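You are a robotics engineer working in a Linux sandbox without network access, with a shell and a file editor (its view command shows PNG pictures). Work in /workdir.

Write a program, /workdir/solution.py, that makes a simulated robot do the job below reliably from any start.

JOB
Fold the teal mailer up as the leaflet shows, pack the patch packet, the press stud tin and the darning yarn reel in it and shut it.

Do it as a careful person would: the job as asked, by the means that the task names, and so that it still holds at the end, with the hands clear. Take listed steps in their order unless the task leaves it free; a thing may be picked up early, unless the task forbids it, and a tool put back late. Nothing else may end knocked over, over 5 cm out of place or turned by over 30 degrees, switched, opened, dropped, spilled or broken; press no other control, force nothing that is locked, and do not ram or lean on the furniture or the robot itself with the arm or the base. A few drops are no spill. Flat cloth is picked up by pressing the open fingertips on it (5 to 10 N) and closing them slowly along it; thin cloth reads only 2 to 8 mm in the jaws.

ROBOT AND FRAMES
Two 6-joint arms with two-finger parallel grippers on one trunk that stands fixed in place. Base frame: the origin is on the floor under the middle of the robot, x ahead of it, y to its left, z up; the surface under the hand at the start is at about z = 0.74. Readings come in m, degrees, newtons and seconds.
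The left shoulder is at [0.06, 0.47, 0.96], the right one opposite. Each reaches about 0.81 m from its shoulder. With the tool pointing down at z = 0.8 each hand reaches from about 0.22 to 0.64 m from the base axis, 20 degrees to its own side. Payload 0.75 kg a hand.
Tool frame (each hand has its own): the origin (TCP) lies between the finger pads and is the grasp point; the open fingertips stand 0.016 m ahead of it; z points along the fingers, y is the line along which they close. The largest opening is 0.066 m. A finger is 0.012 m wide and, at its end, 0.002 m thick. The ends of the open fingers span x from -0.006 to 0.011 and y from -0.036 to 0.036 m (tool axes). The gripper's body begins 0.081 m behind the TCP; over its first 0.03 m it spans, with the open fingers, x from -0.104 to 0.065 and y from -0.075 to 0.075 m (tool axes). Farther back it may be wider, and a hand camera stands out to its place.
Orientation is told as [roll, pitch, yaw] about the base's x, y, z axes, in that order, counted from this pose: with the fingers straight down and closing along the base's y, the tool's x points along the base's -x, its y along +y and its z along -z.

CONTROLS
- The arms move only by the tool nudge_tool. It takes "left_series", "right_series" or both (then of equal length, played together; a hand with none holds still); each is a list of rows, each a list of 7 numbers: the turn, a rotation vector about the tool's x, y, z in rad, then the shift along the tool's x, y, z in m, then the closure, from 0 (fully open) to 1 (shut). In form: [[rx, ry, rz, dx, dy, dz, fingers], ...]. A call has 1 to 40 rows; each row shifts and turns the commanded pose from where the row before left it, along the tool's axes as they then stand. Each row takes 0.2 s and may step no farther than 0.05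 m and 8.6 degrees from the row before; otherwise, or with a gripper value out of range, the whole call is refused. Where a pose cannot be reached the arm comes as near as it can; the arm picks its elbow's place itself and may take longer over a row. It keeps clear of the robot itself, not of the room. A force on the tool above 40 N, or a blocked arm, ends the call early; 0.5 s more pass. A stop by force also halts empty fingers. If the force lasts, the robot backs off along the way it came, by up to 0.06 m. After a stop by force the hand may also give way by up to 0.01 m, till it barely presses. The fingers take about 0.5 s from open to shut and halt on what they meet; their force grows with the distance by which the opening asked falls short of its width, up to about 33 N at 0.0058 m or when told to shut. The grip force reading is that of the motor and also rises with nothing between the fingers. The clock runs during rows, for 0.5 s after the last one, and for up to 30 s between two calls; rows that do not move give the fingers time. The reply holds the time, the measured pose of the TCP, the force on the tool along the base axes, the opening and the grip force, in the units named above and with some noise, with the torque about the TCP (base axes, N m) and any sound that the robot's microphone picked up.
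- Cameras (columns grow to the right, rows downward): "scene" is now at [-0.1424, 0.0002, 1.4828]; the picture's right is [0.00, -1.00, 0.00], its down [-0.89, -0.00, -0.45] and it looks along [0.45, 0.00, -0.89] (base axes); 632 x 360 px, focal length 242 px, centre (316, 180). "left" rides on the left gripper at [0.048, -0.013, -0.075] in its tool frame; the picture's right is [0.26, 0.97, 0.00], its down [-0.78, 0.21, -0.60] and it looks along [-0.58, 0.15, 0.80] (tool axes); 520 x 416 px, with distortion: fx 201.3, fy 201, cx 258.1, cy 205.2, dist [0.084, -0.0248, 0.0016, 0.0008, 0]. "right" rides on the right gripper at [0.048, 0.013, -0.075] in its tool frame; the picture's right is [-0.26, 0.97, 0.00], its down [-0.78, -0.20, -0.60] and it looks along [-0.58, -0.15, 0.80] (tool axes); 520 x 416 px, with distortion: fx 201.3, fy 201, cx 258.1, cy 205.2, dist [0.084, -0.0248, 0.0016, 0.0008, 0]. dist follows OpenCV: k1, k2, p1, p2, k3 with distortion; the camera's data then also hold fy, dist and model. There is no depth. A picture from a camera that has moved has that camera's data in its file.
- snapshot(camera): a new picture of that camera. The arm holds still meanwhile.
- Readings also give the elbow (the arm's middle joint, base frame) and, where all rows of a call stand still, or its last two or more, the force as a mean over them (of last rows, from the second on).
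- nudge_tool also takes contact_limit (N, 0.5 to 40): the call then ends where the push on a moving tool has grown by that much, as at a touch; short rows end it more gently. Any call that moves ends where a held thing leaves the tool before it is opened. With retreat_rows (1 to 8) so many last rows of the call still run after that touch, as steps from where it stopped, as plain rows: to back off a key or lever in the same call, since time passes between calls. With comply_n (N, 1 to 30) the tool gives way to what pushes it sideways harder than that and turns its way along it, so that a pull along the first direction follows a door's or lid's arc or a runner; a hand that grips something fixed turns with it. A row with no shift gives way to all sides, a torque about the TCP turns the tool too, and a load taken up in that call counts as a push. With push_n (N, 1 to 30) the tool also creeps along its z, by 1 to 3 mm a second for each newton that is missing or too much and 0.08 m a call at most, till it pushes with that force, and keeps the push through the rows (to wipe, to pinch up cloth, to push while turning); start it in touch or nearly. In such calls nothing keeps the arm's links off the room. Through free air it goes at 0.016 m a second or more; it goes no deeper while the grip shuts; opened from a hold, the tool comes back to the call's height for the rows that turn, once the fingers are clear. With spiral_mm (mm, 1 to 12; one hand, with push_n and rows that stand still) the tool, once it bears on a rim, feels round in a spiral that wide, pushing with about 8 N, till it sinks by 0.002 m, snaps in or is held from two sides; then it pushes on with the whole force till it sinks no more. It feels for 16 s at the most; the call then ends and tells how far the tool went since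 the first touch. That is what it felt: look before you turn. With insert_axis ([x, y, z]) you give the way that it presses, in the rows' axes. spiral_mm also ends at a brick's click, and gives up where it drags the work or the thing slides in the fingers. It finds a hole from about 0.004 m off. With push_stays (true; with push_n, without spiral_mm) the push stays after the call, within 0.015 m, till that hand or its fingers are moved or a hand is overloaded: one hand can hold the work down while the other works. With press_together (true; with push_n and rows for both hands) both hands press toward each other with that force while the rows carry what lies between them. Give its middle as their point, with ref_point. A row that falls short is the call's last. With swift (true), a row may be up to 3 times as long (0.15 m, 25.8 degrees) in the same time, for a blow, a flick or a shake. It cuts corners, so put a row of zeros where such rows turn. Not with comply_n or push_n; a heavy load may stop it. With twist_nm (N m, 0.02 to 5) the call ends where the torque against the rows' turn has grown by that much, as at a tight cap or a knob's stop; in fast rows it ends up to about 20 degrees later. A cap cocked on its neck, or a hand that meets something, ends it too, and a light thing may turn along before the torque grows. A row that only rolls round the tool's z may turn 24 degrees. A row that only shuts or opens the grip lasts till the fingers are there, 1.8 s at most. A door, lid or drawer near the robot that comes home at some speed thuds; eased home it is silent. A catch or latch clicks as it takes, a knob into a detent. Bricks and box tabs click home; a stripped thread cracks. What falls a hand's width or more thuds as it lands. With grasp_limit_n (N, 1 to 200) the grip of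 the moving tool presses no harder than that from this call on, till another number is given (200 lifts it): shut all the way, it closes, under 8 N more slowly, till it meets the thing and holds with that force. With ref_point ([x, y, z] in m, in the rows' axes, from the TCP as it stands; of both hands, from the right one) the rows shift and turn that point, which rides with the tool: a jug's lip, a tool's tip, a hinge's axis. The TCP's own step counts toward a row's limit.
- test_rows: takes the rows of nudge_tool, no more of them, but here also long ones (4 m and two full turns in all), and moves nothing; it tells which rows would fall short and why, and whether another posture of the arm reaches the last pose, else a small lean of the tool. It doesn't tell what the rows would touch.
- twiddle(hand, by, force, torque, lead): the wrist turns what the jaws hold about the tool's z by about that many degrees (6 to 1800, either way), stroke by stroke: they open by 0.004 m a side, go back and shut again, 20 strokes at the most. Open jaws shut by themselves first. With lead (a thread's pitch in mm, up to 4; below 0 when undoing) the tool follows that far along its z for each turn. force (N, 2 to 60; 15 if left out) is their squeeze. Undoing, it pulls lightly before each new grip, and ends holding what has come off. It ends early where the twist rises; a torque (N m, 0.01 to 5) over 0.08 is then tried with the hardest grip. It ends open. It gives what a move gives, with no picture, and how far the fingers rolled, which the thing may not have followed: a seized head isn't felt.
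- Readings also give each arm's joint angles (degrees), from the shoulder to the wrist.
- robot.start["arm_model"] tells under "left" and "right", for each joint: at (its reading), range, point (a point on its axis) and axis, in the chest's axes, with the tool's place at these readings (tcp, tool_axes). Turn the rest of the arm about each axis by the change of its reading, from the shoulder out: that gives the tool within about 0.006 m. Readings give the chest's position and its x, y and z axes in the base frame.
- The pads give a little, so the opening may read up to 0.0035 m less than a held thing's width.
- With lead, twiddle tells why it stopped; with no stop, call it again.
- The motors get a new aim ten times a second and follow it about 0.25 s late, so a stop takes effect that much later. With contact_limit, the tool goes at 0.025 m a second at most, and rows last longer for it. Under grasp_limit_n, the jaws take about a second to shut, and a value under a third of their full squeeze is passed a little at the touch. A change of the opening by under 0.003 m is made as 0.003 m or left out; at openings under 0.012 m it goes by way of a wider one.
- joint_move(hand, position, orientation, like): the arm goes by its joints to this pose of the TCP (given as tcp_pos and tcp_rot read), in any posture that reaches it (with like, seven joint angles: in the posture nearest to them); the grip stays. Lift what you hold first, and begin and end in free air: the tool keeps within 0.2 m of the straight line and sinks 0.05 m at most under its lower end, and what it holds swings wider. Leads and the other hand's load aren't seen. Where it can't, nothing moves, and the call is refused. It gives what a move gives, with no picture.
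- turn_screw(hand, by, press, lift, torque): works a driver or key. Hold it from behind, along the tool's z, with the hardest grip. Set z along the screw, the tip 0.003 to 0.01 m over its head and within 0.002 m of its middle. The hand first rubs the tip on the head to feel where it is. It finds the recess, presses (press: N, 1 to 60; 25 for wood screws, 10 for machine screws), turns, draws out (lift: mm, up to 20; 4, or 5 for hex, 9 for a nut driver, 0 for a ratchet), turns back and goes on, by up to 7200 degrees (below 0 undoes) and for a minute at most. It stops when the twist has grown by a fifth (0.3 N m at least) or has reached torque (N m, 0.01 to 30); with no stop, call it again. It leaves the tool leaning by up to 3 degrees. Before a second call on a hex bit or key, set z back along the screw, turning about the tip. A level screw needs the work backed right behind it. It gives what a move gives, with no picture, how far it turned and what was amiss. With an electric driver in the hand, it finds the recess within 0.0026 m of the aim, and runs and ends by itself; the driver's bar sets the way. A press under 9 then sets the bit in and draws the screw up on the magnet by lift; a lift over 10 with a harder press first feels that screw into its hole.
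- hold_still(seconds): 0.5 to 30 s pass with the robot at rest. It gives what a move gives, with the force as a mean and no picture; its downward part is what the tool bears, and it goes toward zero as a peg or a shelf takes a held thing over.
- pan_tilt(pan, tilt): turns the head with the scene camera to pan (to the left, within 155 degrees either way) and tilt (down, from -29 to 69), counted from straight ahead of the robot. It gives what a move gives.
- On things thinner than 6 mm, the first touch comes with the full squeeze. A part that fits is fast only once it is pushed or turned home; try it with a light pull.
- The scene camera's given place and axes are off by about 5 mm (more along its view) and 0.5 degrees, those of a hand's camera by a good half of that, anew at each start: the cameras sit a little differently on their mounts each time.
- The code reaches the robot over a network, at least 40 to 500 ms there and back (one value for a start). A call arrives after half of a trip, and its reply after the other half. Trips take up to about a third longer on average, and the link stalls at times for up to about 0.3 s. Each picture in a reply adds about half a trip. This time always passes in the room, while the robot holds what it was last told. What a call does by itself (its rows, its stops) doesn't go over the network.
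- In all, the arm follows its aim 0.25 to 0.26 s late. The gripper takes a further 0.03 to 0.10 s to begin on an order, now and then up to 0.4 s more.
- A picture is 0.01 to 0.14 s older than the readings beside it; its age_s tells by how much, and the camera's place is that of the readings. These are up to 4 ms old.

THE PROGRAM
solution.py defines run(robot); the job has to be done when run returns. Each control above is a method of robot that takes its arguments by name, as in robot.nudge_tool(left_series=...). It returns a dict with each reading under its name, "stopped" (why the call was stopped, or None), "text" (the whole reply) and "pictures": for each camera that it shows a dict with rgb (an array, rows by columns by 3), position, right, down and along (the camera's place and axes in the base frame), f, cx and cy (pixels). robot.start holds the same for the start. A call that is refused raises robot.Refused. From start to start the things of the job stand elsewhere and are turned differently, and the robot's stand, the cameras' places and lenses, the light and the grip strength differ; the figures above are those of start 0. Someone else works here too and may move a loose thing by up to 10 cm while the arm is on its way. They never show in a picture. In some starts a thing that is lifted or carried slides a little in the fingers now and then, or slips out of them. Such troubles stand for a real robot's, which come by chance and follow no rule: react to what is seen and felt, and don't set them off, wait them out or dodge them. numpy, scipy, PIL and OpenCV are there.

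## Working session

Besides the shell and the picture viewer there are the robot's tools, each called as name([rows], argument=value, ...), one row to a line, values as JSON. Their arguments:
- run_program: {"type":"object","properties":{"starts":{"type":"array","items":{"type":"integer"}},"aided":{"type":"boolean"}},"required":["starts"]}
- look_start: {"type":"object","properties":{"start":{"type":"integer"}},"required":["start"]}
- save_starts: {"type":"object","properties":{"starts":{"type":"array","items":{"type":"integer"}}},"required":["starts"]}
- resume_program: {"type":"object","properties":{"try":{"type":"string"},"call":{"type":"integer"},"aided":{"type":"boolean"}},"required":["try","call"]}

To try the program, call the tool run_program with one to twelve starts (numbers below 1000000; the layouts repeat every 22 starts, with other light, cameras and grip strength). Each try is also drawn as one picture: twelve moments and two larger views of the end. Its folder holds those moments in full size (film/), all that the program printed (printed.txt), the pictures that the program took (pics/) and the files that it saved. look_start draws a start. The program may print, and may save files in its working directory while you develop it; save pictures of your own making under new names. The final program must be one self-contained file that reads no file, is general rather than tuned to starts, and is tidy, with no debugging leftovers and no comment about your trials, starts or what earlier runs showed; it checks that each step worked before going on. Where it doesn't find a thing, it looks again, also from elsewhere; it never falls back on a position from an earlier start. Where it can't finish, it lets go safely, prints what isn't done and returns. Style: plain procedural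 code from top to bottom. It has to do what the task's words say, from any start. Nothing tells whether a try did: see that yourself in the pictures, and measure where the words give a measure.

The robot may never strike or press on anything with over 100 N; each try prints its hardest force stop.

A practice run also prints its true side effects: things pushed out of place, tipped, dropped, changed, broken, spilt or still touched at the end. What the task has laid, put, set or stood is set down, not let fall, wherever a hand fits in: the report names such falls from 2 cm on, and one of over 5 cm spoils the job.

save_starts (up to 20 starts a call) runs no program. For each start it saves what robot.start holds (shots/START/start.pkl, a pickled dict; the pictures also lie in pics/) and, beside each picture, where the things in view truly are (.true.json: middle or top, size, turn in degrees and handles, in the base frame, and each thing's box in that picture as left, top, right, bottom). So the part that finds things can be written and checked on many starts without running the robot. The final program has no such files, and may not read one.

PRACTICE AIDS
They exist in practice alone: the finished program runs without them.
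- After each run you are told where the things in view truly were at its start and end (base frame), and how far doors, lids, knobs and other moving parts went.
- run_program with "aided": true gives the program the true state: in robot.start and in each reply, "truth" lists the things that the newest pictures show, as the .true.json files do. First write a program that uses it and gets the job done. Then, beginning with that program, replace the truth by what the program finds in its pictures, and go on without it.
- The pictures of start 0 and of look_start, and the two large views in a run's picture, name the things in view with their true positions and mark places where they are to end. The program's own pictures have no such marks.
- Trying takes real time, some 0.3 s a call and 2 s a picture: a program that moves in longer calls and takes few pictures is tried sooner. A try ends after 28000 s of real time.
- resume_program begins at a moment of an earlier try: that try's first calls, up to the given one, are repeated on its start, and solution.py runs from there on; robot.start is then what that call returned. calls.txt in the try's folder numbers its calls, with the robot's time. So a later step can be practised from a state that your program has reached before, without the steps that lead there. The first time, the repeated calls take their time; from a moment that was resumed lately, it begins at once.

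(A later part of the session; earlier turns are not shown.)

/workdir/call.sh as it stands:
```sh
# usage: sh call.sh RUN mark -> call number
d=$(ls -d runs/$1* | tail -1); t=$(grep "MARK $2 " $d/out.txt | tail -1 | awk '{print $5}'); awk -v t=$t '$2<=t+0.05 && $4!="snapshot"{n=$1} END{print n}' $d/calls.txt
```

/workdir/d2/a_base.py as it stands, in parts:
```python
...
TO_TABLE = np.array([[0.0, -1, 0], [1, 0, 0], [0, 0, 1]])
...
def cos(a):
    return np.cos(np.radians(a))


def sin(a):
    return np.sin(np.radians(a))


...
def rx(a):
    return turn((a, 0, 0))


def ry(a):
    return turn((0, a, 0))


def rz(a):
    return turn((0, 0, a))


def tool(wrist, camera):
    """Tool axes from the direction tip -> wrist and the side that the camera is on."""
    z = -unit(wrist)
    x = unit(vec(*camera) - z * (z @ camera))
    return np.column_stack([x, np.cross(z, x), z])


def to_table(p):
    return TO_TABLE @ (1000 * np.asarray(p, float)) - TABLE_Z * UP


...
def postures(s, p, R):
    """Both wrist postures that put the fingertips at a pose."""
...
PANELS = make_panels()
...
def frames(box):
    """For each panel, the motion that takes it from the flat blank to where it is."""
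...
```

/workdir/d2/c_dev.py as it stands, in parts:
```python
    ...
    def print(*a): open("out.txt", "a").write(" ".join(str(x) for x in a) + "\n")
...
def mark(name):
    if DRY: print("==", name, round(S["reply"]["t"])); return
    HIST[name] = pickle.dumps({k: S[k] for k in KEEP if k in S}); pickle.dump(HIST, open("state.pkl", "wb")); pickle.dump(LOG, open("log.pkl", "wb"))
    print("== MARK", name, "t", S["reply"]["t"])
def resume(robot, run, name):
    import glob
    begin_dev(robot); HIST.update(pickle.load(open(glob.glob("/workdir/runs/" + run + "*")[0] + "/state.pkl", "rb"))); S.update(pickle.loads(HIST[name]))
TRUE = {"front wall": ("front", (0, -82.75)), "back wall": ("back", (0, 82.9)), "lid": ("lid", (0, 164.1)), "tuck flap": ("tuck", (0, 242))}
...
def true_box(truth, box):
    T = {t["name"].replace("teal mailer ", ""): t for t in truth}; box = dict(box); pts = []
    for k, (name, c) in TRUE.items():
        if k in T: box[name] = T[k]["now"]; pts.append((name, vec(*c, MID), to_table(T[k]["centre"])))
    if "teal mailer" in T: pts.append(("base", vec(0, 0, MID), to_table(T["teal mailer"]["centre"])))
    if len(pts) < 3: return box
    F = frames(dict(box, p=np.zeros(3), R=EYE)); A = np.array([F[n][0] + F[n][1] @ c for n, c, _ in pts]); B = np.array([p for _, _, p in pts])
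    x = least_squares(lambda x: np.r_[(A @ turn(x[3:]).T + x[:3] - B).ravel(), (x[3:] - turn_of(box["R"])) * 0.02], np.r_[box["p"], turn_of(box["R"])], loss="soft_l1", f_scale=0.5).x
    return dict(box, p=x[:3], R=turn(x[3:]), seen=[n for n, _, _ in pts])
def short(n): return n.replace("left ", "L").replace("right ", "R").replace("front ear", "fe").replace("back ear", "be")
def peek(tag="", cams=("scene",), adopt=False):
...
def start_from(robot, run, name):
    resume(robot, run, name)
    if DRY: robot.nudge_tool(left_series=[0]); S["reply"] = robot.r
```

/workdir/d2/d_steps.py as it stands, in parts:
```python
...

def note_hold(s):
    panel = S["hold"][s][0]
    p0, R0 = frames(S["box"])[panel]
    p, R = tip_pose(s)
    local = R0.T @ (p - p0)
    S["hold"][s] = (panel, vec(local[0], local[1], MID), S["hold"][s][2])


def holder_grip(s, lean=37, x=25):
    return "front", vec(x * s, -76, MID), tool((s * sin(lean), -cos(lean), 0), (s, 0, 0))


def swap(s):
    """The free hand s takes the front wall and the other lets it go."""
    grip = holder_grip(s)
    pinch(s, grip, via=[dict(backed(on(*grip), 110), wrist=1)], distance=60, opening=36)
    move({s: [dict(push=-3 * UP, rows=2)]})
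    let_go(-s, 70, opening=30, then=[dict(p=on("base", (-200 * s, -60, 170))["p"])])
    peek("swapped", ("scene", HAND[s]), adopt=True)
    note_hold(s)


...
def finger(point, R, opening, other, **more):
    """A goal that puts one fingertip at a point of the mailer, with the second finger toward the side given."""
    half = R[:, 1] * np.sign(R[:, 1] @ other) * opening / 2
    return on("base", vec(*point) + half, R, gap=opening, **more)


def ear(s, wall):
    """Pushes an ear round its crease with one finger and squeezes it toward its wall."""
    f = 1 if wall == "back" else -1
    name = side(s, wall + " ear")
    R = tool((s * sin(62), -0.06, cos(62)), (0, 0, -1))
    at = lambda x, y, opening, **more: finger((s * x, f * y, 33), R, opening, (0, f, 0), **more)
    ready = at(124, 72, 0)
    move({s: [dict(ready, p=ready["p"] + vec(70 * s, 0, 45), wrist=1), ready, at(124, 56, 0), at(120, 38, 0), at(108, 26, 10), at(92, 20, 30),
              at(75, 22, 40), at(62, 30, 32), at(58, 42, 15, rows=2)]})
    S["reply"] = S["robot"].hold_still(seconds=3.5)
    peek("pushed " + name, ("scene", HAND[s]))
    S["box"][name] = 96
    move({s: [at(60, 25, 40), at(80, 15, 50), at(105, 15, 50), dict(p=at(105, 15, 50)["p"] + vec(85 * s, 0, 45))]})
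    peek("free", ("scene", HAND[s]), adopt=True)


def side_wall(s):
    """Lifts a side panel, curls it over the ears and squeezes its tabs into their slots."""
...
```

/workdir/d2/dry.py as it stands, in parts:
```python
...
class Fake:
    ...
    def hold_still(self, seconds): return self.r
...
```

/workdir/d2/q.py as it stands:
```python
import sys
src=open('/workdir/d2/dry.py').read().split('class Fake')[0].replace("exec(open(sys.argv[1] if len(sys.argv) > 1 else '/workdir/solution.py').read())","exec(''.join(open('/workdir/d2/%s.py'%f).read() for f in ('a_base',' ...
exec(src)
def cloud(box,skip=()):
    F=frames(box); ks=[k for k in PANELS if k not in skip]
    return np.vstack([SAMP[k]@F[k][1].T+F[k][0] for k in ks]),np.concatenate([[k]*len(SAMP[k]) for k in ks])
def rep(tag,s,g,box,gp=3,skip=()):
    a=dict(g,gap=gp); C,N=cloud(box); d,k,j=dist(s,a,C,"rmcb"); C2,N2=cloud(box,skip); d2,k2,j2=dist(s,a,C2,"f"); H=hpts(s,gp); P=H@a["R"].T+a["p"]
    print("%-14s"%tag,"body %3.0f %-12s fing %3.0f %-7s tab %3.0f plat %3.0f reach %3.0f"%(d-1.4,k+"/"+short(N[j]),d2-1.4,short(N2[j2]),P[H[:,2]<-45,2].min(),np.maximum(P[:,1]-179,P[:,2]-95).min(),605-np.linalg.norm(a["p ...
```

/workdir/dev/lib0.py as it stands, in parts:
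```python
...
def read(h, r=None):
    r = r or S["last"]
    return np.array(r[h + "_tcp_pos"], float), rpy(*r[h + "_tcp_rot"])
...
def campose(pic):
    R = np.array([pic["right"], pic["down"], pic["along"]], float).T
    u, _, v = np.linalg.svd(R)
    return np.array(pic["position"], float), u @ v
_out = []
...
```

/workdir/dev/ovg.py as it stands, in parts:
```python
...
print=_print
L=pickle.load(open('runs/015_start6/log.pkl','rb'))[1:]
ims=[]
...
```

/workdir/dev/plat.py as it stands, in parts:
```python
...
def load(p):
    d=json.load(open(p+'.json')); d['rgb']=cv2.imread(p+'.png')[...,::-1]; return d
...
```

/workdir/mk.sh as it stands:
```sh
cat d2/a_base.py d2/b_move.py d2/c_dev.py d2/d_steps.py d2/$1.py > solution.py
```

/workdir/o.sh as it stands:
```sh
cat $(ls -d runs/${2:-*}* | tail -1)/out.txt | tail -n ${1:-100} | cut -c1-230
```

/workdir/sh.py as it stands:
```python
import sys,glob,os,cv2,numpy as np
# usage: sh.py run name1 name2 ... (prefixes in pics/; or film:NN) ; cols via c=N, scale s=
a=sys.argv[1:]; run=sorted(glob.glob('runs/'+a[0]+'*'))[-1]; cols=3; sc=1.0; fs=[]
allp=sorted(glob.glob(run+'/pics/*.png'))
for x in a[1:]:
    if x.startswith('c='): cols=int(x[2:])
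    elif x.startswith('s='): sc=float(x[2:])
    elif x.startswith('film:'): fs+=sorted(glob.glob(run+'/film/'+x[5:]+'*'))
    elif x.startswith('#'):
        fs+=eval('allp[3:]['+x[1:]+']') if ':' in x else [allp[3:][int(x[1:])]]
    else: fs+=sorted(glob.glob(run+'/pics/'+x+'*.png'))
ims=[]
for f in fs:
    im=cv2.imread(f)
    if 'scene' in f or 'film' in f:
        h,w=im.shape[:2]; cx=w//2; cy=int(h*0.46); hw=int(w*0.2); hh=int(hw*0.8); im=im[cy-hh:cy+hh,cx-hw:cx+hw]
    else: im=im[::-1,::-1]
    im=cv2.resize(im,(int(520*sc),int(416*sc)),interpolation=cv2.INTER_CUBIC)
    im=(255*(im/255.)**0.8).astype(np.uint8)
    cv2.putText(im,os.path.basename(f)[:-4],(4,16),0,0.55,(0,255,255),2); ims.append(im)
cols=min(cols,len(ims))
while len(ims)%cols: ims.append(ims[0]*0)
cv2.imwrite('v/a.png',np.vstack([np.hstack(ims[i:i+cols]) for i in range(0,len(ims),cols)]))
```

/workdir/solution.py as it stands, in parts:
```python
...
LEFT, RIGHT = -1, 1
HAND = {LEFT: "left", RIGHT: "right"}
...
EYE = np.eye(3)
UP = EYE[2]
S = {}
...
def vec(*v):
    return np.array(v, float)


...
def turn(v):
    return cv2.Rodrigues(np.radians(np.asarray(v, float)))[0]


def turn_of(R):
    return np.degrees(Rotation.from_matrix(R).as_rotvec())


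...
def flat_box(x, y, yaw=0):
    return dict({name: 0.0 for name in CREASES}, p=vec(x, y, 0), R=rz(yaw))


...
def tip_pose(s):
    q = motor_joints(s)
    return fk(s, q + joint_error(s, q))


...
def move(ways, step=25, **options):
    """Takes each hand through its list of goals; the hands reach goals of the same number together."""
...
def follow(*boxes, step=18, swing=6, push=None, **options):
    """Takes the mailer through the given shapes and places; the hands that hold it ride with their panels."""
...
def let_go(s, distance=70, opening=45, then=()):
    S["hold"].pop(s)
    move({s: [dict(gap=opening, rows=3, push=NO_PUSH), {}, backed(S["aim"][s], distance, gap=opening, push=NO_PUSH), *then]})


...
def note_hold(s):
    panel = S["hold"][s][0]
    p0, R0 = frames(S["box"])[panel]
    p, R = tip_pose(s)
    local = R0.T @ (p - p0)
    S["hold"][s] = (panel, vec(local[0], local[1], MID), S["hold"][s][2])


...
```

```bash
cd /workdir && sh o.sh 100 022
```

```text
start #0 t 125 p [  6.1 381.8   0. ] r [-0.  -0.1 -4.2] front=84 back=70 lid=2? Lfe=93 Rfe=92 Lbe=93 Rbe=91
     hold left front dp [-0.   0.2  1. ] dr [-1.3 -1.3  0.2] gap 2.2 err [3.  0.6 1.4] F [-3. -2.  6.]
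upright #1 t 127 p [  2.4 381.5   2.9] r [-2.3 -0.3  1.2] front=89 back=70 lid=2? Lfe=93 Rfe=92 Lbe=93 Rbe=91
     hold left front dp [0.  0.3 0.5] dr [0.3 1.6 0.1] gap 2.0 err [3.3 1.4 4.6] F [-7. -8.  6.]
under #3 t 134 p [ -0.2 383.3  26.8] r [ -3.9 -14.    1.2] front=89 back=70 lid=2 Lfe=93 Rfe=92 Lbe=93 Rbe=91 Louter=14
     hold left front dp [ 1.  -0.5 -1.6] dr [ 0.3  1.2 -0.4] gap 2.0 err [ 0.8 -0.6  4. ] F [6. 4. 0.]
arc0 #4 t 136 p [  0.7 381.9   2.1] r [-2.  -0.   1.4] front=91 back=71 lid=2 Lfe=93? Rfe=92 Lbe=93 Rbe=91 Router=40 Rtop=9 Rinner=8
     hold left front dp [0.4 0.1 0.5] dr [0.5 0.8 0.3] gap 2.0 err [-1.1  0.8 -1.1] F [-10.  -7.   6.]
arc1 #5 t 138 p [  0.8 382.2   2. ] r [-1.8 -0.   1.5] front=91 back=71 lid=2 Lfe=93? Rfe=92 Lbe=93 Rbe=91 Router=60 Rtop=8 Rinner=8
     hold left front dp [0.3 0.  0.4] dr [0.4 1.  0.3] gap 2.0 err [-0.9  0.9 -1.3] F [-9. -6.  5.]
arc2 #6 t 140 p [  0.7 382.3   2.1] r [-1.9 -0.1  1.6] front=91 back=71 lid=2 Lfe=93? Rfe=92 Lbe=93 Rbe=91 Router=84 Rtop=7 Rinner=7
     hold left front dp [0.6 0.2 0.5] dr [0.7 1.1 0.4] gap 2.0 err [-0.6  1.2 -1.3] F [-8. -4.  4.]
arc3 #8 t 141 p [ -0.6 383.2   1.6] r [-1.6 -0.1  2.7] front=91 back=71 lid=2 Lfe=93? Rfe=94 Lbe=93 Rbe=93 Router=91 Rtop=29 Rinner=10
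     hold left front dp [0.4 0.5 0.5] dr [0.2 2.1 0.4] gap 2.0 err [-1.   1.5 -2.3] F [-7. -4.  4.]
arc4 #9 t 142 p [ -1.6 384.8   1.5] r [-1.2 -0.1  3.4] front=91 back=71 lid=2 Lfe=93? Rfe=94 Lbe=93 Rbe=101 Router=91 Rtop=63 Rinner=14
     hold left front dp [0.6 0.2 0.3] dr [-0.1  2.5  0.5] gap 2.0 err [-1.3  2.5 -2.5] F [-7. -3.  3.]
arc5 #11 t 144 p [ -6.2 388.9   0.2] r [0.1 0.1 5.9] front=91 back=71 lid=2 Lfe=93? Rfe=111 Lbe=93 Rbe=101 Router=91 Rtop=58 Rinner=49
     hold left front dp [0.2 0.3 0.2] dr [-1.9  4.6  0.6] gap 2.5 err [-3.8  5.  -4.9] F [-6. -1.  2.]
arc6 #12 t 146 p [ -5.2 388.    0.3] r [0.1 0.1 5.6] front=91 back=70 lid=2 Lfe=93? Rfe=92 Lbe=93 Rbe=93 Router=90 Rtop=44 Rinner=94
     hold left front dp [0.2 0.3 0.2] dr [-1.7  4.2  0.7] gap 2.5 err [-3.2  4.3 -4.9] F [-4. -2.  2.]
arc7 #14 t 147 p [ -4.5 387.8   0.5] r [-0.   0.2  5.1] front=92 back=71 lid=2 Lfe=93? Rfe=92 Lbe=93 Rbe=89 Router=89 Rtop=38 Rinner=107
     hold left front dp [0.5 0.5 0.2] dr [-1.4  3.7  0.4] gap 2.5 err [-2.5  4.3 -4.8] F [-3. -2.  2.]
arc8 #15 t 149 p [ -3.8 387.1   0.4] r [0.  0.3 4.9] front=92 back=71 lid=2 Lfe=93? Rfe=92 Lbe=93 Rbe=89 Router=89 Rtop=36 Rinner=110
     hold left front dp [0.6 0.1 0.1] dr [-1.3  3.6  0.4] gap 2.2 err [-1.9  3.7 -4.5] F [-1.  1.  2.]
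shut #17 t 151 p [ -3.5 386.9   0.5] r [-0.1  0.3  4.9] front=92 back=71 lid=2 Lfe=93? Rfe=92 Lbe=93 Rbe=89 Router=89 Rtop=34 Rinner=111
     hold left front dp [0.7 0.2 0.3] dr [-1.2  3.6  0.4] gap 2.2 err [-1.5  3.7 -4.4] F [-1. -1.  0.]
gap 23.2
free #19 t 153 p [  3.1 380.8   0.5] r [-0.5 -0.   0.9] front=92 back=71 lid=2 Lfe=93? Rfe=92 Lbe=93 Rbe=86 Router=50 Rtop=31 Rinner=63
     hold left front dp [0.4 0.5 0.5] dr [0.2 0.6 0.4] gap 2.0 err [ 1.1 -0.4 -4.4] F [-0. -1.  1.]
== MARK right t 153.0
```

```bash
cd /workdir && python3 sh.py 022 '#8' '#11' '#14' '#17' c=2 s=1.3
```

```text
Traceback (most recent call last):
  File "/workdir/sh.py", line 10, in <module>
    fs+=eval('allp[3:]['+x[1:]+']') if ':' in x else [allp[3:][int(x[1:])]]
                                                      ~~~~~~~~^^^^^^^^^^^^
IndexError: list index out of range
```

View /workdir/v/a.png

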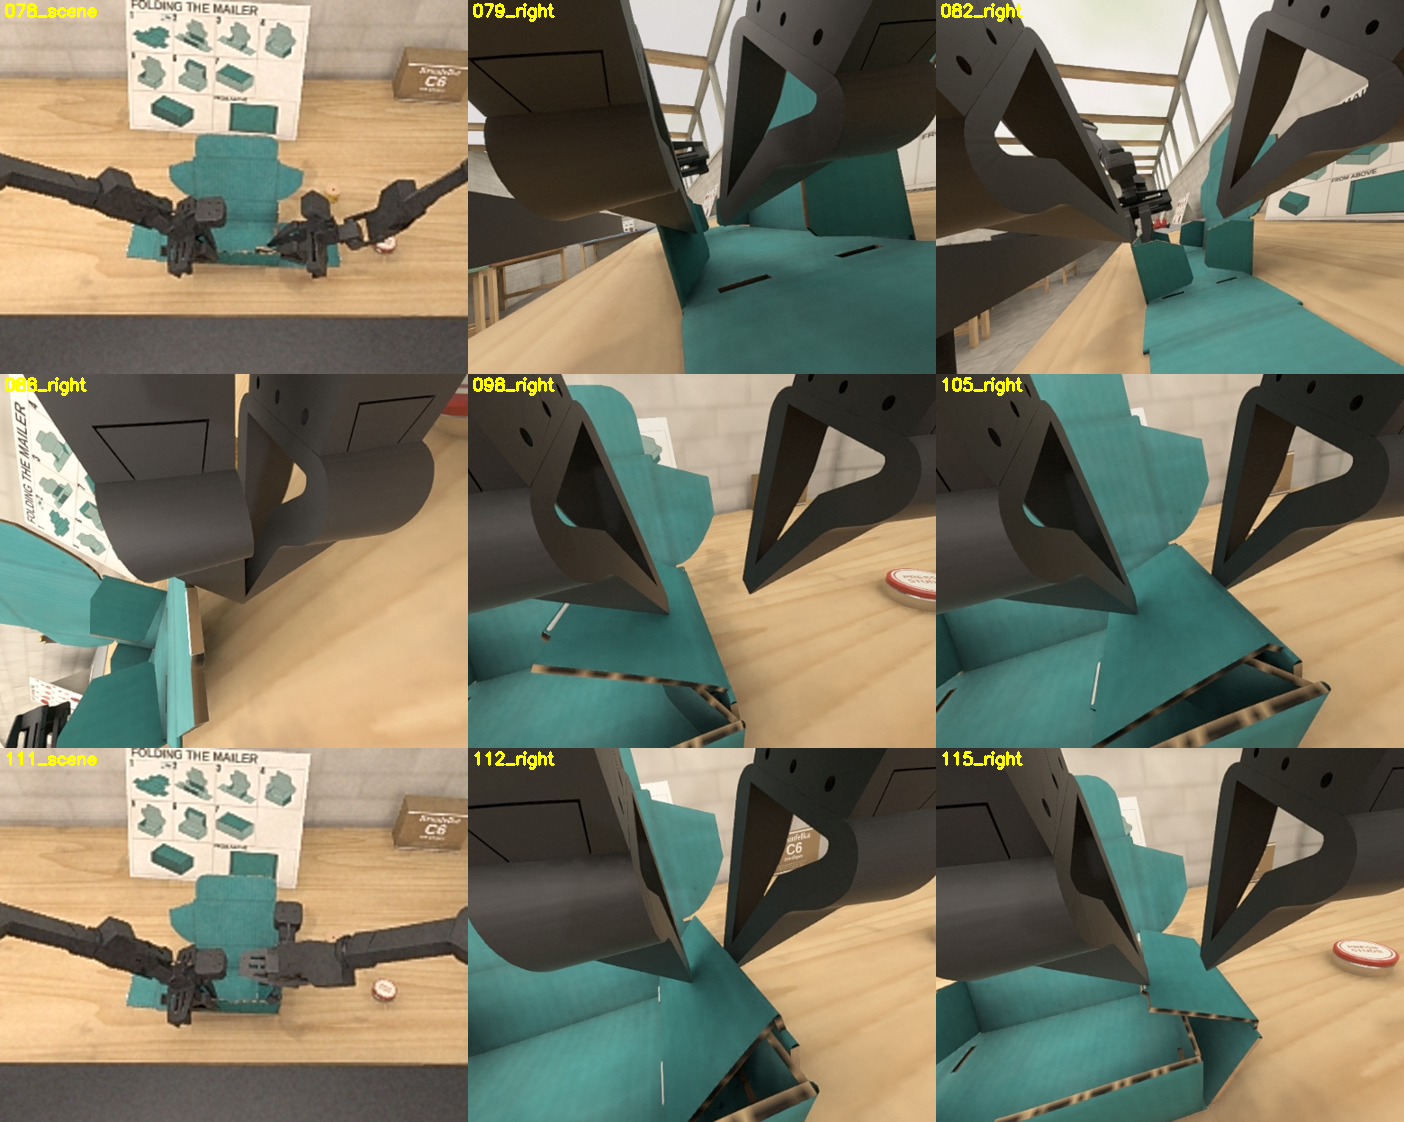

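```bash
cd /workdir && cat > lv.py <<'E'
# python3 lv.py RUN idx... [c=cols] [s=scale] [o] (overlay true model) -> v/a.png
import sys,glob,pickle
exec(open('/workdir/d2/a_base.py').read())
a=sys.argv[1:]; run=sorted(glob.glob('/workdir/runs/'+a[0]+'*'))[-1]; L=pickle.load(open(run+'/log.pkl','rb')); cols=3; sc=1.0; idx=[]; ov=False
for x in a[1:]:
    if x.startswith('c='): cols=int(x[2:])
    elif x.startswith('s='): sc=float(x[2:])
    elif x=='o': ov=True
    else: idx.append(int(x))
ims=[]
for i in idx:
    e=L[i]; P=e['pic']; im=np.ascontiguousarray(P['rgb'][:,:,::-1]); im=(255*(im/255.)**0.8).astype(np.uint8); k=3 if e['cam']=='scene' else 2
    im=cv2.resize(im,None,fx=k,fy=k,interpolation=cv2.INTER_CUBIC)
    if ov:
        F=frames(e['true']); Rc=np.array([P['right'],P['down'],P['along']])@TO_TABLE.T; c=to_table(P['position'])
        for n,v in PANELS.items():
            Q=(np.c_[v[3],np.full(len(v[3]),1.4)]@F[n][1].T+F[n][0]-c)@Rc.T
            if (Q[:,2]>5).all(): cv2.polylines(im,[(((Q[:,:2]/Q[:,2:])*P['f']+[P['cx'],P['cy']])*k).astype(np.int32)],True,(0,0,255))
    if e['cam']=='scene':
        h,w=im.shape[:2]; hw=int(w*0.17); hh=int(hw*0.8); cy=int(h*0.47); im=im[cy-hh:cy+hh,w//2-hw:w//2+hw]
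    else: im=im[::-1,::-1]
    im=cv2.resize(im,(int(520*sc),int(416*sc)),interpolation=cv2.INTER_AREA)
    cv2.putText(im,"%d %s %s"%(i,e['cam'],e['tag']),(4,16),0,0.5,(0,255,255),1); ims.append(im)
cols=min(cols,len(ims))
while len(ims)%cols: ims.append(ims[0]*0)
cv2.imwrite('/workdir/v/a.png',np.vstack([np.hstack(ims[i:i+cols]) for i in range(0,len(ims),cols)]))
E
python3 lv.py 022 8 11 14 17 c=2 s=1.2; python3 - <<'E'
import pickle
exec(open('/workdir/d2/a_base.py').read())
L=pickle.load(open('/workdir/runs/022_start6/log.pkl','rb'))
for e in L:
    if e['cam']=='scene':
        r=e['reply']; roll,pitch,yaw=r['right_tcp_rot']; R=TO_TABLE@rz(yaw)@ry(pitch)@rx(roll)@np.diag([-1.,1,-1]); p=to_table(r['right_tcp_pos'])+16*R[:,2]; b=e['true']
        print(e['tag'],(b['R'].T@(p-b['p'])).round(),(TO_TABLE@r['right_ft_force']).round(),r['right_finger_gap'],round(b['back'],1))
E
```

```text
start [183. -32.  73.] [ -5.   8. -11.] 0.05 70.4
upright [184. -52.  68.] [ -3.   7. -10.] 0.05 70.5
under [181.  -8. -36.] [ 5. -9.  7.] 0.0 70.5
arc0 [165. -12.  62.] [ 3.  0. -8.] 0.0 70.6
arc1 [138. -17.  81.] [ 1. -0. -7.] 0.0 70.6
arc2 [113. -14.  86.] [10. -8.  1.] 0.0195 70.6
arc3 [ 97. -12.  82.] [13. -6.  6.] 0.0355 70.6
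arc4 [ 89. -12.  72.] [16. -8.  9.] 0.0375 70.7
arc5 [ 87. -12.  66.] [ 11. -10.  14.] 0.0375 70.8
arc6 [78. -8. 47.] [ 5. -5. 12.] 0.0325 70.5
arc7 [78. -7. 45.] [-5. -2. 17.] 0.0245 70.7
arc8 [78. -7. 45.] [-17.   4.   3.] 0.0235 70.8
shut [78. -7. 45.] [-15.   4.   3.] 0.0232 71.1
free [ 86. -28.  91.] [-10.   6.  -5.] 0.03 71.4
```

View /workdir/v/a.png

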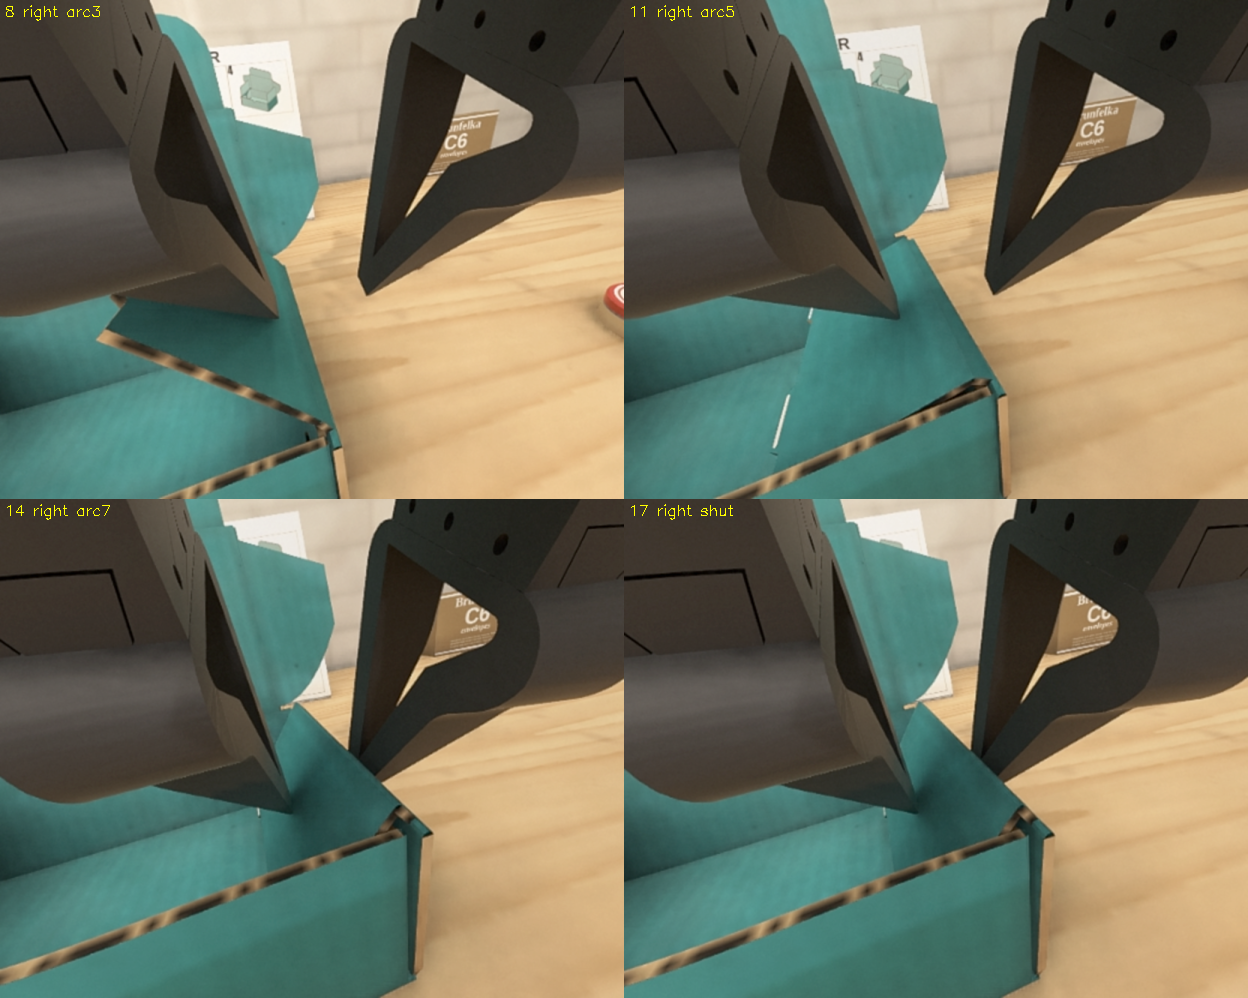

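```bash
cd /workdir
python3 - <<'E'
s=open('d2/c_dev.py').read()
old=s[s.index("    F = frames(dict(box, p=np.zeros(3)"):s.index("def short(")]
s=s.replace(old,'''    free = [k for k in ("back", "front") if k not in T and k + " wall" not in T and any(n in (("lid", "tuck", "left wing", "right wing") if k == "back" else ("left front ear", "right front ear")) for n, _, _ in pts)]
    B = np.array([p for _, _, p in pts])
    def res(x):
        F = frames(dict(box, p=x[:3], R=turn(x[3:6]), **dict(zip(free, x[6:])))); A = np.array([F[n][0] + F[n][1] @ c for n, c, _ in pts])
        return np.r_[(A - B).ravel(), (x[3:6] - turn_of(box["R"])) * 0.02, (x[6:] - [box[k] for k in free]) * 0.02]
    x = least_squares(res, np.r_[box["p"], turn_of(box["R"]), [box[k] for k in free]], loss="soft_l1", f_scale=0.5).x
    return dict(box, p=x[:3], R=turn(x[3:6]), seen=[n for n, _, _ in pts] + free, **dict(zip(free, x[6:])))
''')
open('d2/c_dev.py','w').write(s)
E
cat > d2/r6.py <<'E'
def run(robot):
    start_from(robot, "020", "both")
    home = flat_box(0, 378)
    pitched = lambda y, z, a, x=0, **k: dict(home, p=vec(x, y, z), R=rx(-a), **k)
    follow(pitched(360, 160, 32, -20, front=6, back=50), pitched(378, 110, 46, front=10, back=120), pitched(378, 110, 46, front=10, back=154, lid=-8))
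    peek("154")
    for b in (164, 174, 182):
        follow(pitched(378, 110, 46, front=14, back=b, lid=150 - b))
        S["reply"] = robot.hold_still(seconds=2)
        peek(str(b), ("scene", "right"))
        mark("b%d" % b)
    S["reply"] = robot.hold_still(seconds=3)
    peek(str(b), ("scene", "left"))
    follow(pitched(378, 80, 25, front=40, back=95), pitched(378, 25, 5, front=80, back=90), dict(home, p=vec(0, 378, 5), front=89, back=90))
    peek("89", adopt=True)
    for s in HAND:
        note_hold(s)
    follow(dict(home, front=92, back=90))
    peek("down")
    let_go(LEFT, 80, opening=60)
    peek("free", ("scene", "left"), adopt=True)
    mark("walls")
E
sh mk.sh r6; python3 d2/dry.py solution.py
```

```text
  f0-22 run:546 Lbody=6(cam/Linner@22) Lfing=0(Lwing@14) Ljoint=3(q1=63@0) Rfing=0(Rfe@9)
  f23-23 run:549 Lbody=-1(cam/Linner@0) Lfing=0(Lwing@0) Rfing=0(Rfe@0)
== b164 7
  f24-24 run:549 Lbody=-7(cam/Linner@0) Lfing=0(Lwing@0) Rfing=0(Rfe@0)
== b174 8
  f25-25 run:549 Lbody=-11(cam/Linner@0) Lfing=-2(Louter@0) Rfing=0(Rfe@0)
== b182 9
  f26-38 run:555 Lbody=2(cam/Linner@0) Lfing=0(Lwing@9) Rfing=0(Rfe@4)
  f39-39 run:559 Lfing=0(Lwing@0) Rfing=0(Rfe@0)
== walls 16
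```

resume_program(try="020_start6", call=22, aided=true)

```text
start 6: the program ran to its end; ended at 79 s after 24 calls; force stops 0; side effects: mk box front is still touched; picture: runs/023_start6/film.png
truly, at the start (base frame, m): teal mailer middle [0.371, -0.022, 0.741], turned -92.0 degrees; patch packet middle [0.523, 0.274, 0.749], turned 18.0 degrees; teal mailer inside top [0.375, -0.022, 0.743], turned -92.0 degrees; press stud tin middle [0.378, -0.311, 0.75], turned -125.0 degrees; darning yarn reel middle [0.505, -0.221, 0.755], turned -123.0 degrees; teal mailer right front ear middle [0.286, -0.133, 0.741], turned to -0.0 degrees (shut 90.0, open 0.0); teal mailer right outer wall middle [0.367, -0.144, 0.741], turned to -0.0 degrees (shut 90.0, open 0.0); teal mailer right wall top middle [0.367, -0.176, 0.741], turned to 0.0 degrees (shut 90.0, open 0.0); teal mailer right inner wall middle [0.366, -0.208, 0.741], turned to 0.0 degrees (shut 90.0, open 0.0); teal mailer left outer wall middle [0.375, 0.101, 0.741], turned to -0.0 degrees (shut 90.0, open 0.0); teal mailer left front ear middle [0.293, 0.094, 0.741], turned to -0.0 degrees (shut 90.0, open 0.0); teal mailer left wall top middle [0.376, 0.133, 0.741], turned to 0.0 degrees (shut 90.0, open 0.0); teal mailer right back ear middle [0.449, -0.138, 0.741], turned to 0.0 degrees (shut 90.0, open 0.0); teal mailer front wall middle [0.288, -0.019, 0.741], turned to 0.0 degrees (shut 90.0, open 0.0); teal mailer left inner wall middle [0.377, 0.165, 0.741], turned to 0.0 degrees (shut 90.0, open 0.0); teal mailer left back ear middle [0.456, 0.09, 0.741], turned to 0.0 degrees (shut 90.0, open 0.0)
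truly, at the end (base frame, m): teal mailer middle [0.378, 0.001, 0.745], turned -89.0 degrees; teal mailer inside top [0.382, 0.001, 0.746], turned -89.0 degrees; press stud tin middle [0.378, -0.311, 0.75], turned -125.0 degrees; darning yarn reel middle [0.505, -0.221, 0.755], turned -123.0 degrees; teal mailer right front ear middle [0.325, -0.114, 0.77], turned to -1.1 degrees (shut 90.0, open 0.0); teal mailer left lid wing middle [0.436, 0.102, 0.857], turned to 0.0 degrees (shut 90.0, open 0.0); teal mailer front wall middle [0.324, 0.0, 0.774], turned to 89.1 degrees (shut 90.0, open 0.0); teal mailer right outer wall middle [0.38, -0.121, 0.742], turned to 1.6 degrees (shut 90.0, open 0.0); teal mailer right wall top middle [0.38, -0.154, 0.742], turned to 0.6 degrees (shut 90.0, open 0.0); teal mailer left back ear middle [0.437, 0.115, 0.774], turned to -9.3 degrees (shut 90.0, open 0.0); teal mailer right back ear middle [0.44, -0.112, 0.768], turned to -9.3 degrees (shut 90.0, open 0.0); teal mailer back wall middle [0.434, 0.001, 0.773], turned to 86.4 degrees (shut 90.0, open 0.0); teal mailer right inner wall middle [0.381, -0.185, 0.743], turned to 0.4 degrees (shut 90.0, open 0.0); teal mailer right lid wing middle [0.438, -0.104, 0.852], turned to 0.0 degrees (shut 90.0, open 0.0); teal mailer left wall top middle [0.376, 0.156, 0.748], turned to -0.0 degrees (shut 90.0, open 0.0); teal mailer left outer wall middle [0.377, 0.124, 0.747], turned to -0.8 degrees (shut 90.0, open 0.0)
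truly, parts that move: teal mailer right front ear turns from 90 (shut) to 0 (open) degrees: -0 at the start, -1.2 to -0 on the way, -1.1 at the end; teal mailer right outer wall turns from 90 (shut) to 0 (open) degrees: -0 at the start, -0.8 to 2.7 on the way, 1.6 at the end; teal mailer right wall top turns from 90 (shut) to 0 (open) degrees: 0 at the start, 0 to 0.6 on the way, 0.6 at the end; teal mailer right inner wall turns from 90 (shut) to 0 (open) degrees: 0 at the start, 0 to 0.4 on the way, 0.4 at the end; teal mailer left outer wall turns from 90 (shut) to 0 (open) degrees: -0 at the start, -0.8 to -0 on the way, -0.8 at the end; teal mailer left front ear turns from 90 (shut) to 0 (open) degrees: -0 at the start, -0 to -0 on the way, 0 at the end; teal mailer left wall top turns from 90 (shut) to 0 (open) degrees: 0 at the start, 0 to 0 on the way, -0 at the end; teal mailer right back ear turns from 90 (shut) to 0 (open) degrees: 0 at the start, -20.1 to 0 on the way, -9.3 at the end
```

```bash
cd /workdir && sh o.sh 100 023
```

```text
154 #0 t 56 p [ -2.3 372.3 109.4] r [-47.9  -1.3   2.7] front=7 back=137 lid=11 Lbe=-2
     hold left lid dp [1.3 0.4 0.6] dr [ 0.1 -1.9  0.4] gap 2.0 err [-2.5  8.2  1.2] F [ 5. 16. -9.]
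     hold right front dp [-2.  -0.5  1. ] dr [-0.5  1.5 -1. ] gap 2.0 err [-2.1 -1.1  1.4] F [ 9. -8.  2.]
164 #2 t 60 p [ -2.6 366.1 107. ] r [-50.9  -1.4   3.5] front=8 back=141 lid=14 Lbe=-10 Rbe=-10
     hold left lid dp [1.  0.9 0.9] dr [ 0.2 -2.4  0.6] gap 2.0 err [-2.6  7.1  1.5] F [ 4. 13. -9.]
     hold right front dp [-2.5 -0.2  1.3] dr [-0.1  2.  -1.8] gap 2.0 err [-2.3 -3.7  0.3] F [10. -8.  1.]
== MARK b164 t 59.5
174 #4 t 63 p [ -2.8 363.  104.6] r [-53.8  -2.1   4.1] front=6 back=144 lid=14 Lbe=-16 Rbe=-16
     hold left lid dp [1.  1.8 0.8] dr [-0.4 -2.8  0.8] gap 2.2 err [-3.2  8.8  3.4] F [ 3. 13. -9.]
     hold right front dp [-2.4 -0.3  1.6] dr [ 0.3  2.8 -2. ] gap 2.2 err [-2.3 -3.4  0.2] F [ 7. -8.  2.]
== MARK b174 t 63.4
182 #6 t 67 p [ -2.3 359.1 101.3] r [-58.4  -2.5   4.3] front=2 back=145 lid=17 Lbe=-20 Rbe=-16?
     hold left lid dp [0.9 2.1 1. ] dr [-0.1 -3.2  1. ] gap 2.2 err [-2.9 10.2  3.1] F [-2.  7.  5.]
     hold right front dp [-2.5 -0.5  1.5] dr [ 1.1  3.  -2.2] gap 2.2 err [-2.  -3.3 -0.4] F [ 6. -6.  2.]
== MARK b182 t 67.3
182 #8 t 71 p [ -2.2 358.2 100.6] r [-59.3  -2.5   4.3] front=2 back=146 lid=17 Lbe=-22 Rbe=-16?
     hold left lid dp [1.  2.2 0.9] dr [-0.1 -3.3  1.1] gap 2.2 err [-2.7  9.   2.2] F [-2.  5.  4.]
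     hold right front dp [-2.4 -0.4  1.4] dr [ 1.5  3.  -2.4] gap 2.2 err [-1.9 -3.2 -0.8] F [ 5. -6.  1.]
89 #9 t 75 p [ -3.5 377.3   9.9] r [-4.2  3.2  0.9] front=82 back=89 lid=5 Lbe=-9 Rbe=-16? Router=3
     hold left lid dp [ 0.5 -1.   0.5] dr [ 0.2 -0.8  3.8] gap 2.0 err [2.1 3.4 3.1] F [0. 5. 5.]
     hold right front dp [0.9 2.4 1.2] dr [-2.1  0.1 -3.1] gap 2.2 err [-0.5  0.7  2.8] F [ 9. -9.  4.]
down #10 t 76 p [ -0.9 377.3   3.2] r [-0.9  1.5  1. ] front=89 back=87 lid=4 Lbe=-9 Rbe=-16? Router=2
     hold left lid dp [-0.1  0.1  0.5] dr [ 0.1 -0.8  1.9] gap 2.0 err [0.7 1.2 3.9] F [2. 3. 6.]
     hold right front dp [-0.4 -0.   1.4] dr [-1.5  0.5 -1.3] gap 2.0 err [0.1 1.  2.4] F [10. -8.  4.]
free #12 t 79 p [ -1.3 378.2   3.2] r [-0.8  1.5  0.7] front=89 back=86 lid=4? Lbe=-9 Rbe=-16? Router=2
     hold right front dp [ 0.1 -0.   1.2] dr [-1.6  0.2 -1.3] gap 2.0 err [-0.1  1.5  2.3] F [ 8. -8.  5.]
== MARK walls t 78.9
```

```bash
cd /workdir && python3 - <<'E'
s=open('d2/d_steps.py').read()
old=s[s.index("def note_hold"):s.index("def holder_grip")]
s=s.replace(old,'''def note_hold(s):
    panel = S["hold"][s][0]
    p0, R0 = frames(S["box"])[panel]
    p, R = tip_pose(s)
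    S["hold"][s] = (panel, R0.T @ (p - p0), R0.T @ R)


def square_up():
    """The hand on the front wall stands it upright and sets the mailer down level."""
    note_hold(*S["hold"])
    level = dict(S["box"], p=vec(0, 378, 1), R=EYE, front=91)
    follow(dict(level, p=vec(0, 378, 5)), level)
    peek("squared", adopt=True)


''')
s=s.replace('''    peek("swapped", ("scene", HAND[s]), adopt=True)
    note_hold(s)
''','''    peek("swapped", ("scene", HAND[s]), adopt=True)
    square_up()
''')
s=s.replace("    move({s: [dict(push=-3 * UP, rows=2)]})\n","")
s=s.replace("ready = at(124, 72, 0)","ready = at(122, 84, 0)")
s=s.replace('''    move({s: [at(60, 25, 40), at(80, 15, 50), at(105, 15, 50), dict(p=at(105, 15, 50)["p"] + vec(85 * s, 0, 45))]})''',
'''    loose = at(66, 28, 34)
    move({s: [loose, dict(p=loose["p"] + vec(22 * s, 0, 36))]})
    peek("off", ("scene", HAND[s]))
    move({s: [dict(p=loose["p"] + vec(110 * s, 0, 55))]})''')
open('d2/d_steps.py','w').write(s)
E
cat > d2/r7.py <<'E'
def run(robot):
    start_from(robot, "023", "walls")
    square_up()
    ear(LEFT, "back")
    ear(LEFT, "front")
    mark("lears")
    swap(LEFT)
    mark("swap")
    ear(RIGHT, "back")
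    ear(RIGHT, "front")
    square_up()
    mark("ears")
    side_wall(RIGHT)
    mark("right")
E
sh mk.sh r7; python3 d2/dry.py solution.py | cut -c1-150| head -20; sh call.sh 023 walls
```

```text
  f0-1 square_up:457 Rfing=-1(Rfe@1)
  f2-18 ear:514 Lbody=6(rail/Lwing@16) Lfing=-11(Lbe@16) Ltable=18
  f19-21 ear:520 Lbody=11(rail/Lwing@0) Lfing=-6(Lbe@0) Ltable=18
  f22-25 ear:522 Lfing=3(Lwing@0)
  f26-44 ear:514 Lbody=11(cam/Linner@18) Lfing=-4(Lfe@14) Ltable=18 Ljoint=-1(q5=-171@9)
  f45-47 ear:520 Lbody=11(cam/Linner@0) Lfing=-5(Lfe@0) Ltable=18
== lears 17
  f52-62 pinch:421 hands=13(@10) Lfing=4(Lfe@10)
  f63-68 pinch:422 hands=13(@0) Lfing=0(front@3)
  f69-81 let_go:428 hands=13(@0) Rfing=2(front@0)
  f82-83 square_up:457 Lfing=4(Lfe@0)
== swap 27
  f84-104 ear:514 Rbody=6(rail/Rwing@20) Rfing=-10(Rbe@18) Rtable=18
  f105-107 ear:520 Rbody=9(cam/Rinner@0) Rfing=-6(Rbe@0) Rtable=18
  f108-111 ear:522 Rfing=3(Rwing@0)
  f112-130 ear:514 Rbody=7(cam/Rinner@13) Rfing=-4(Rfe@14) Rtable=18 Rjoint=-1(q5=-171@9)
  f131-133 ear:520 Rbody=9(cam/Rinner@0) Rfing=-5(Rfe@0) Rtable=18
  f138-139 square_up:457 Lfing=4(Lfe@0)
== ears 43
  f152-154 side_wall:538 Lfing=4(Lfe@1)
44
```

```bash
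cd /workdir && cat > d2/t2.py <<'E'
exec(open('/workdir/d2/q.py').read())
S["box"]=b=dict(flat_box(0,378),front=90,back=88,lid=5)
for lean,ty,roll in ((62,-0.06,0),(62,0.1,0),(62,-0.2,0),(62,-0.06,.2),(62,-0.06,-.2),(56,-0.06,0),(68,-0.06,0)):
    R=tool((sin(lean),ty,cos(lean)),(0,roll,-1))
    print(lean,ty,roll,[postures(1,finger((x,-y,33),R,o,(0,-1,0))["p"],R)[0][3:].round().astype(int) for x,y,o in ((122,84,0),(120,38,0),(58,42,15))])
E
python3 d2/t2.py
```

```text
62 -0.06 0 [array([ 125,   56, -171]), array([ 116,   54, -164]), array([ 124,   49, -161])]
62 0.1 0 [array([ 108,   57, -165]), array([ 100,   57, -157]), array([ 106,   52, -154])]
62 -0.2 0 [array([ 141,   58, -176]), array([ 132,   54, -170]), array([ 141,   49, -168])]
62 -0.06 0.2 [array([125,  56, 176]), array([ 116,   54, -177]), array([ 124,   49, -174])]
62 -0.06 -0.2 [array([ 125,   56, -159]), array([ 116,   54, -151]), array([ 124,   49, -148])]
56 -0.06 0 [array([ 123,   48, -166]), array([ 113,   46, -158]), array([ 120,   41, -155])]
68 -0.06 0 [array([ 126,   65, -175]), array([ 118,   62, -168]), array([ 127,   57, -166])]
```

```bash
cd /workdir && sed -i 's/R = tool((s \* sin(62), -0.06, cos(62)), (0, 0, -1))/R = tool((s * sin(61), -0.06 * f, cos(61)), (0, -0.04, -1))/' d2/d_steps.py && sh mk.sh r7
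```

```text
(no output)
```

resume_program(try="023_start6", call=44, aided=true)

```text
start 6: the program ran to its end; ended at 170 s after 84 calls; force stops 0; side effects: mk box front is still touched; picture: runs/024_start6/film.png
truly, at the start (base frame, m): teal mailer middle [0.371, -0.022, 0.741], turned -92.0 degrees; patch packet middle [0.523, 0.274, 0.749], turned 18.0 degrees; teal mailer inside top [0.375, -0.022, 0.743], turned -92.0 degrees; press stud tin middle [0.378, -0.311, 0.75], turned -125.0 degrees; darning yarn reel middle [0.505, -0.221, 0.755], turned -123.0 degrees; teal mailer right front ear middle [0.286, -0.133, 0.741], turned to -0.0 degrees (shut 90.0, open 0.0); teal mailer right outer wall middle [0.367, -0.144, 0.741], turned to -0.0 degrees (shut 90.0, open 0.0); teal mailer right wall top middle [0.367, -0.176, 0.741], turned to 0.0 degrees (shut 90.0, open 0.0); teal mailer right inner wall middle [0.366, -0.208, 0.741], turned to 0.0 degrees (shut 90.0, open 0.0); teal mailer left outer wall middle [0.375, 0.101, 0.741], turned to -0.0 degrees (shut 90.0, open 0.0); teal mailer left front ear middle [0.293, 0.094, 0.741], turned to -0.0 degrees (shut 90.0, open 0.0); teal mailer left wall top middle [0.376, 0.133, 0.741], turned to 0.0 degrees (shut 90.0, open 0.0); teal mailer right back ear middle [0.449, -0.138, 0.741], turned to 0.0 degrees (shut 90.0, open 0.0); teal mailer front wall middle [0.288, -0.019, 0.741], turned to 0.0 degrees (shut 90.0, open 0.0); teal mailer left inner wall middle [0.377, 0.165, 0.741], turned to 0.0 degrees (shut 90.0, open 0.0); teal mailer left back ear middle [0.456, 0.09, 0.741], turned to 0.0 degrees (shut 90.0, open 0.0)
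truly, at the end (base frame, m): teal mailer middle [0.383, -0.008, 0.742], turned -92.0 degrees; teal mailer inside top [0.387, -0.008, 0.743], turned -92.0 degrees; press stud tin middle [0.378, -0.311, 0.75], turned -125.0 degrees; teal mailer front wall middle [0.329, -0.006, 0.771], turned to 90.1 degrees (shut 90.0, open 0.0); teal mailer right inner wall middle [0.379, -0.113, 0.81], turned to 42.9 degrees (shut 90.0, open 0.0); teal mailer left front ear middle [0.356, 0.081, 0.77], turned to 94.7 degrees (shut 90.0, open 0.0); teal mailer right front ear middle [0.349, -0.097, 0.77], turned to 89.3 degrees (shut 90.0, open 0.0); teal mailer right wall top middle [0.378, -0.137, 0.79], turned to 52.2 degrees (shut 90.0, open 0.0); teal mailer right outer wall middle [0.379, -0.12, 0.765], turned to 50.3 degrees (shut 90.0, open 0.0); teal mailer right lid wing middle [0.439, -0.113, 0.853], turned to 1.4 degrees (shut 90.0, open 0.0); teal mailer left back ear middle [0.419, 0.079, 0.771], turned to 92.9 degrees (shut 90.0, open 0.0); teal mailer left outer wall middle [0.387, 0.114, 0.742], turned to 0.7 degrees (shut 90.0, open 0.0); teal mailer back wall middle [0.439, -0.01, 0.771], turned to 84.6 degrees (shut 90.0, open 0.0); teal mailer lid middle [0.443, -0.01, 0.852], turned to 4.9 degrees (shut 90.0, open 0.0); teal mailer left wall top middle [0.388, 0.147, 0.742], turned to 0.6 degrees (shut 90.0, open 0.0); teal mailer left lid wing middle [0.447, 0.093, 0.852], turned to 0.3 degrees (shut 90.0, open 0.0)
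truly, parts that move: teal mailer right front ear turns from 90 (shut) to 0 (open) degrees: -0 at the start, -1.2 to 160.8 on the way, 89.3 at the end; teal mailer right outer wall turns from 90 (shut) to 0 (open) degrees: -0 at the start, -0.8 to 90.6 on the way, 50.3 at the end; teal mailer right wall top turns from 90 (shut) to 0 (open) degrees: 0 at the start, 0 to 94.1 on the way, 52.2 at the end; teal mailer right inner wall turns from 90 (shut) to 0 (open) degrees: 0 at the start, 0 to 80.5 on the way, 42.9 at the end; teal mailer left outer wall turns from 90 (shut) to 0 (open) degrees: -0 at the start, -0.8 to 12.7 on the way, 0.7 at the end; teal mailer left front ear turns from 90 (shut) to 0 (open) degrees: -0 at the start, -0 to 164.3 on the way, 94.7 at the end; teal mailer left wall top turns from 90 (shut) to 0 (open) degrees: 0 at the start, 0 to 0.6 on the way, 0.6 at the end; teal mailer right back ear turns from 90 (shut) to 0 (open) degrees: 0 at the start, -9.3 to 162.2 on the way, 94.1 at the end
```

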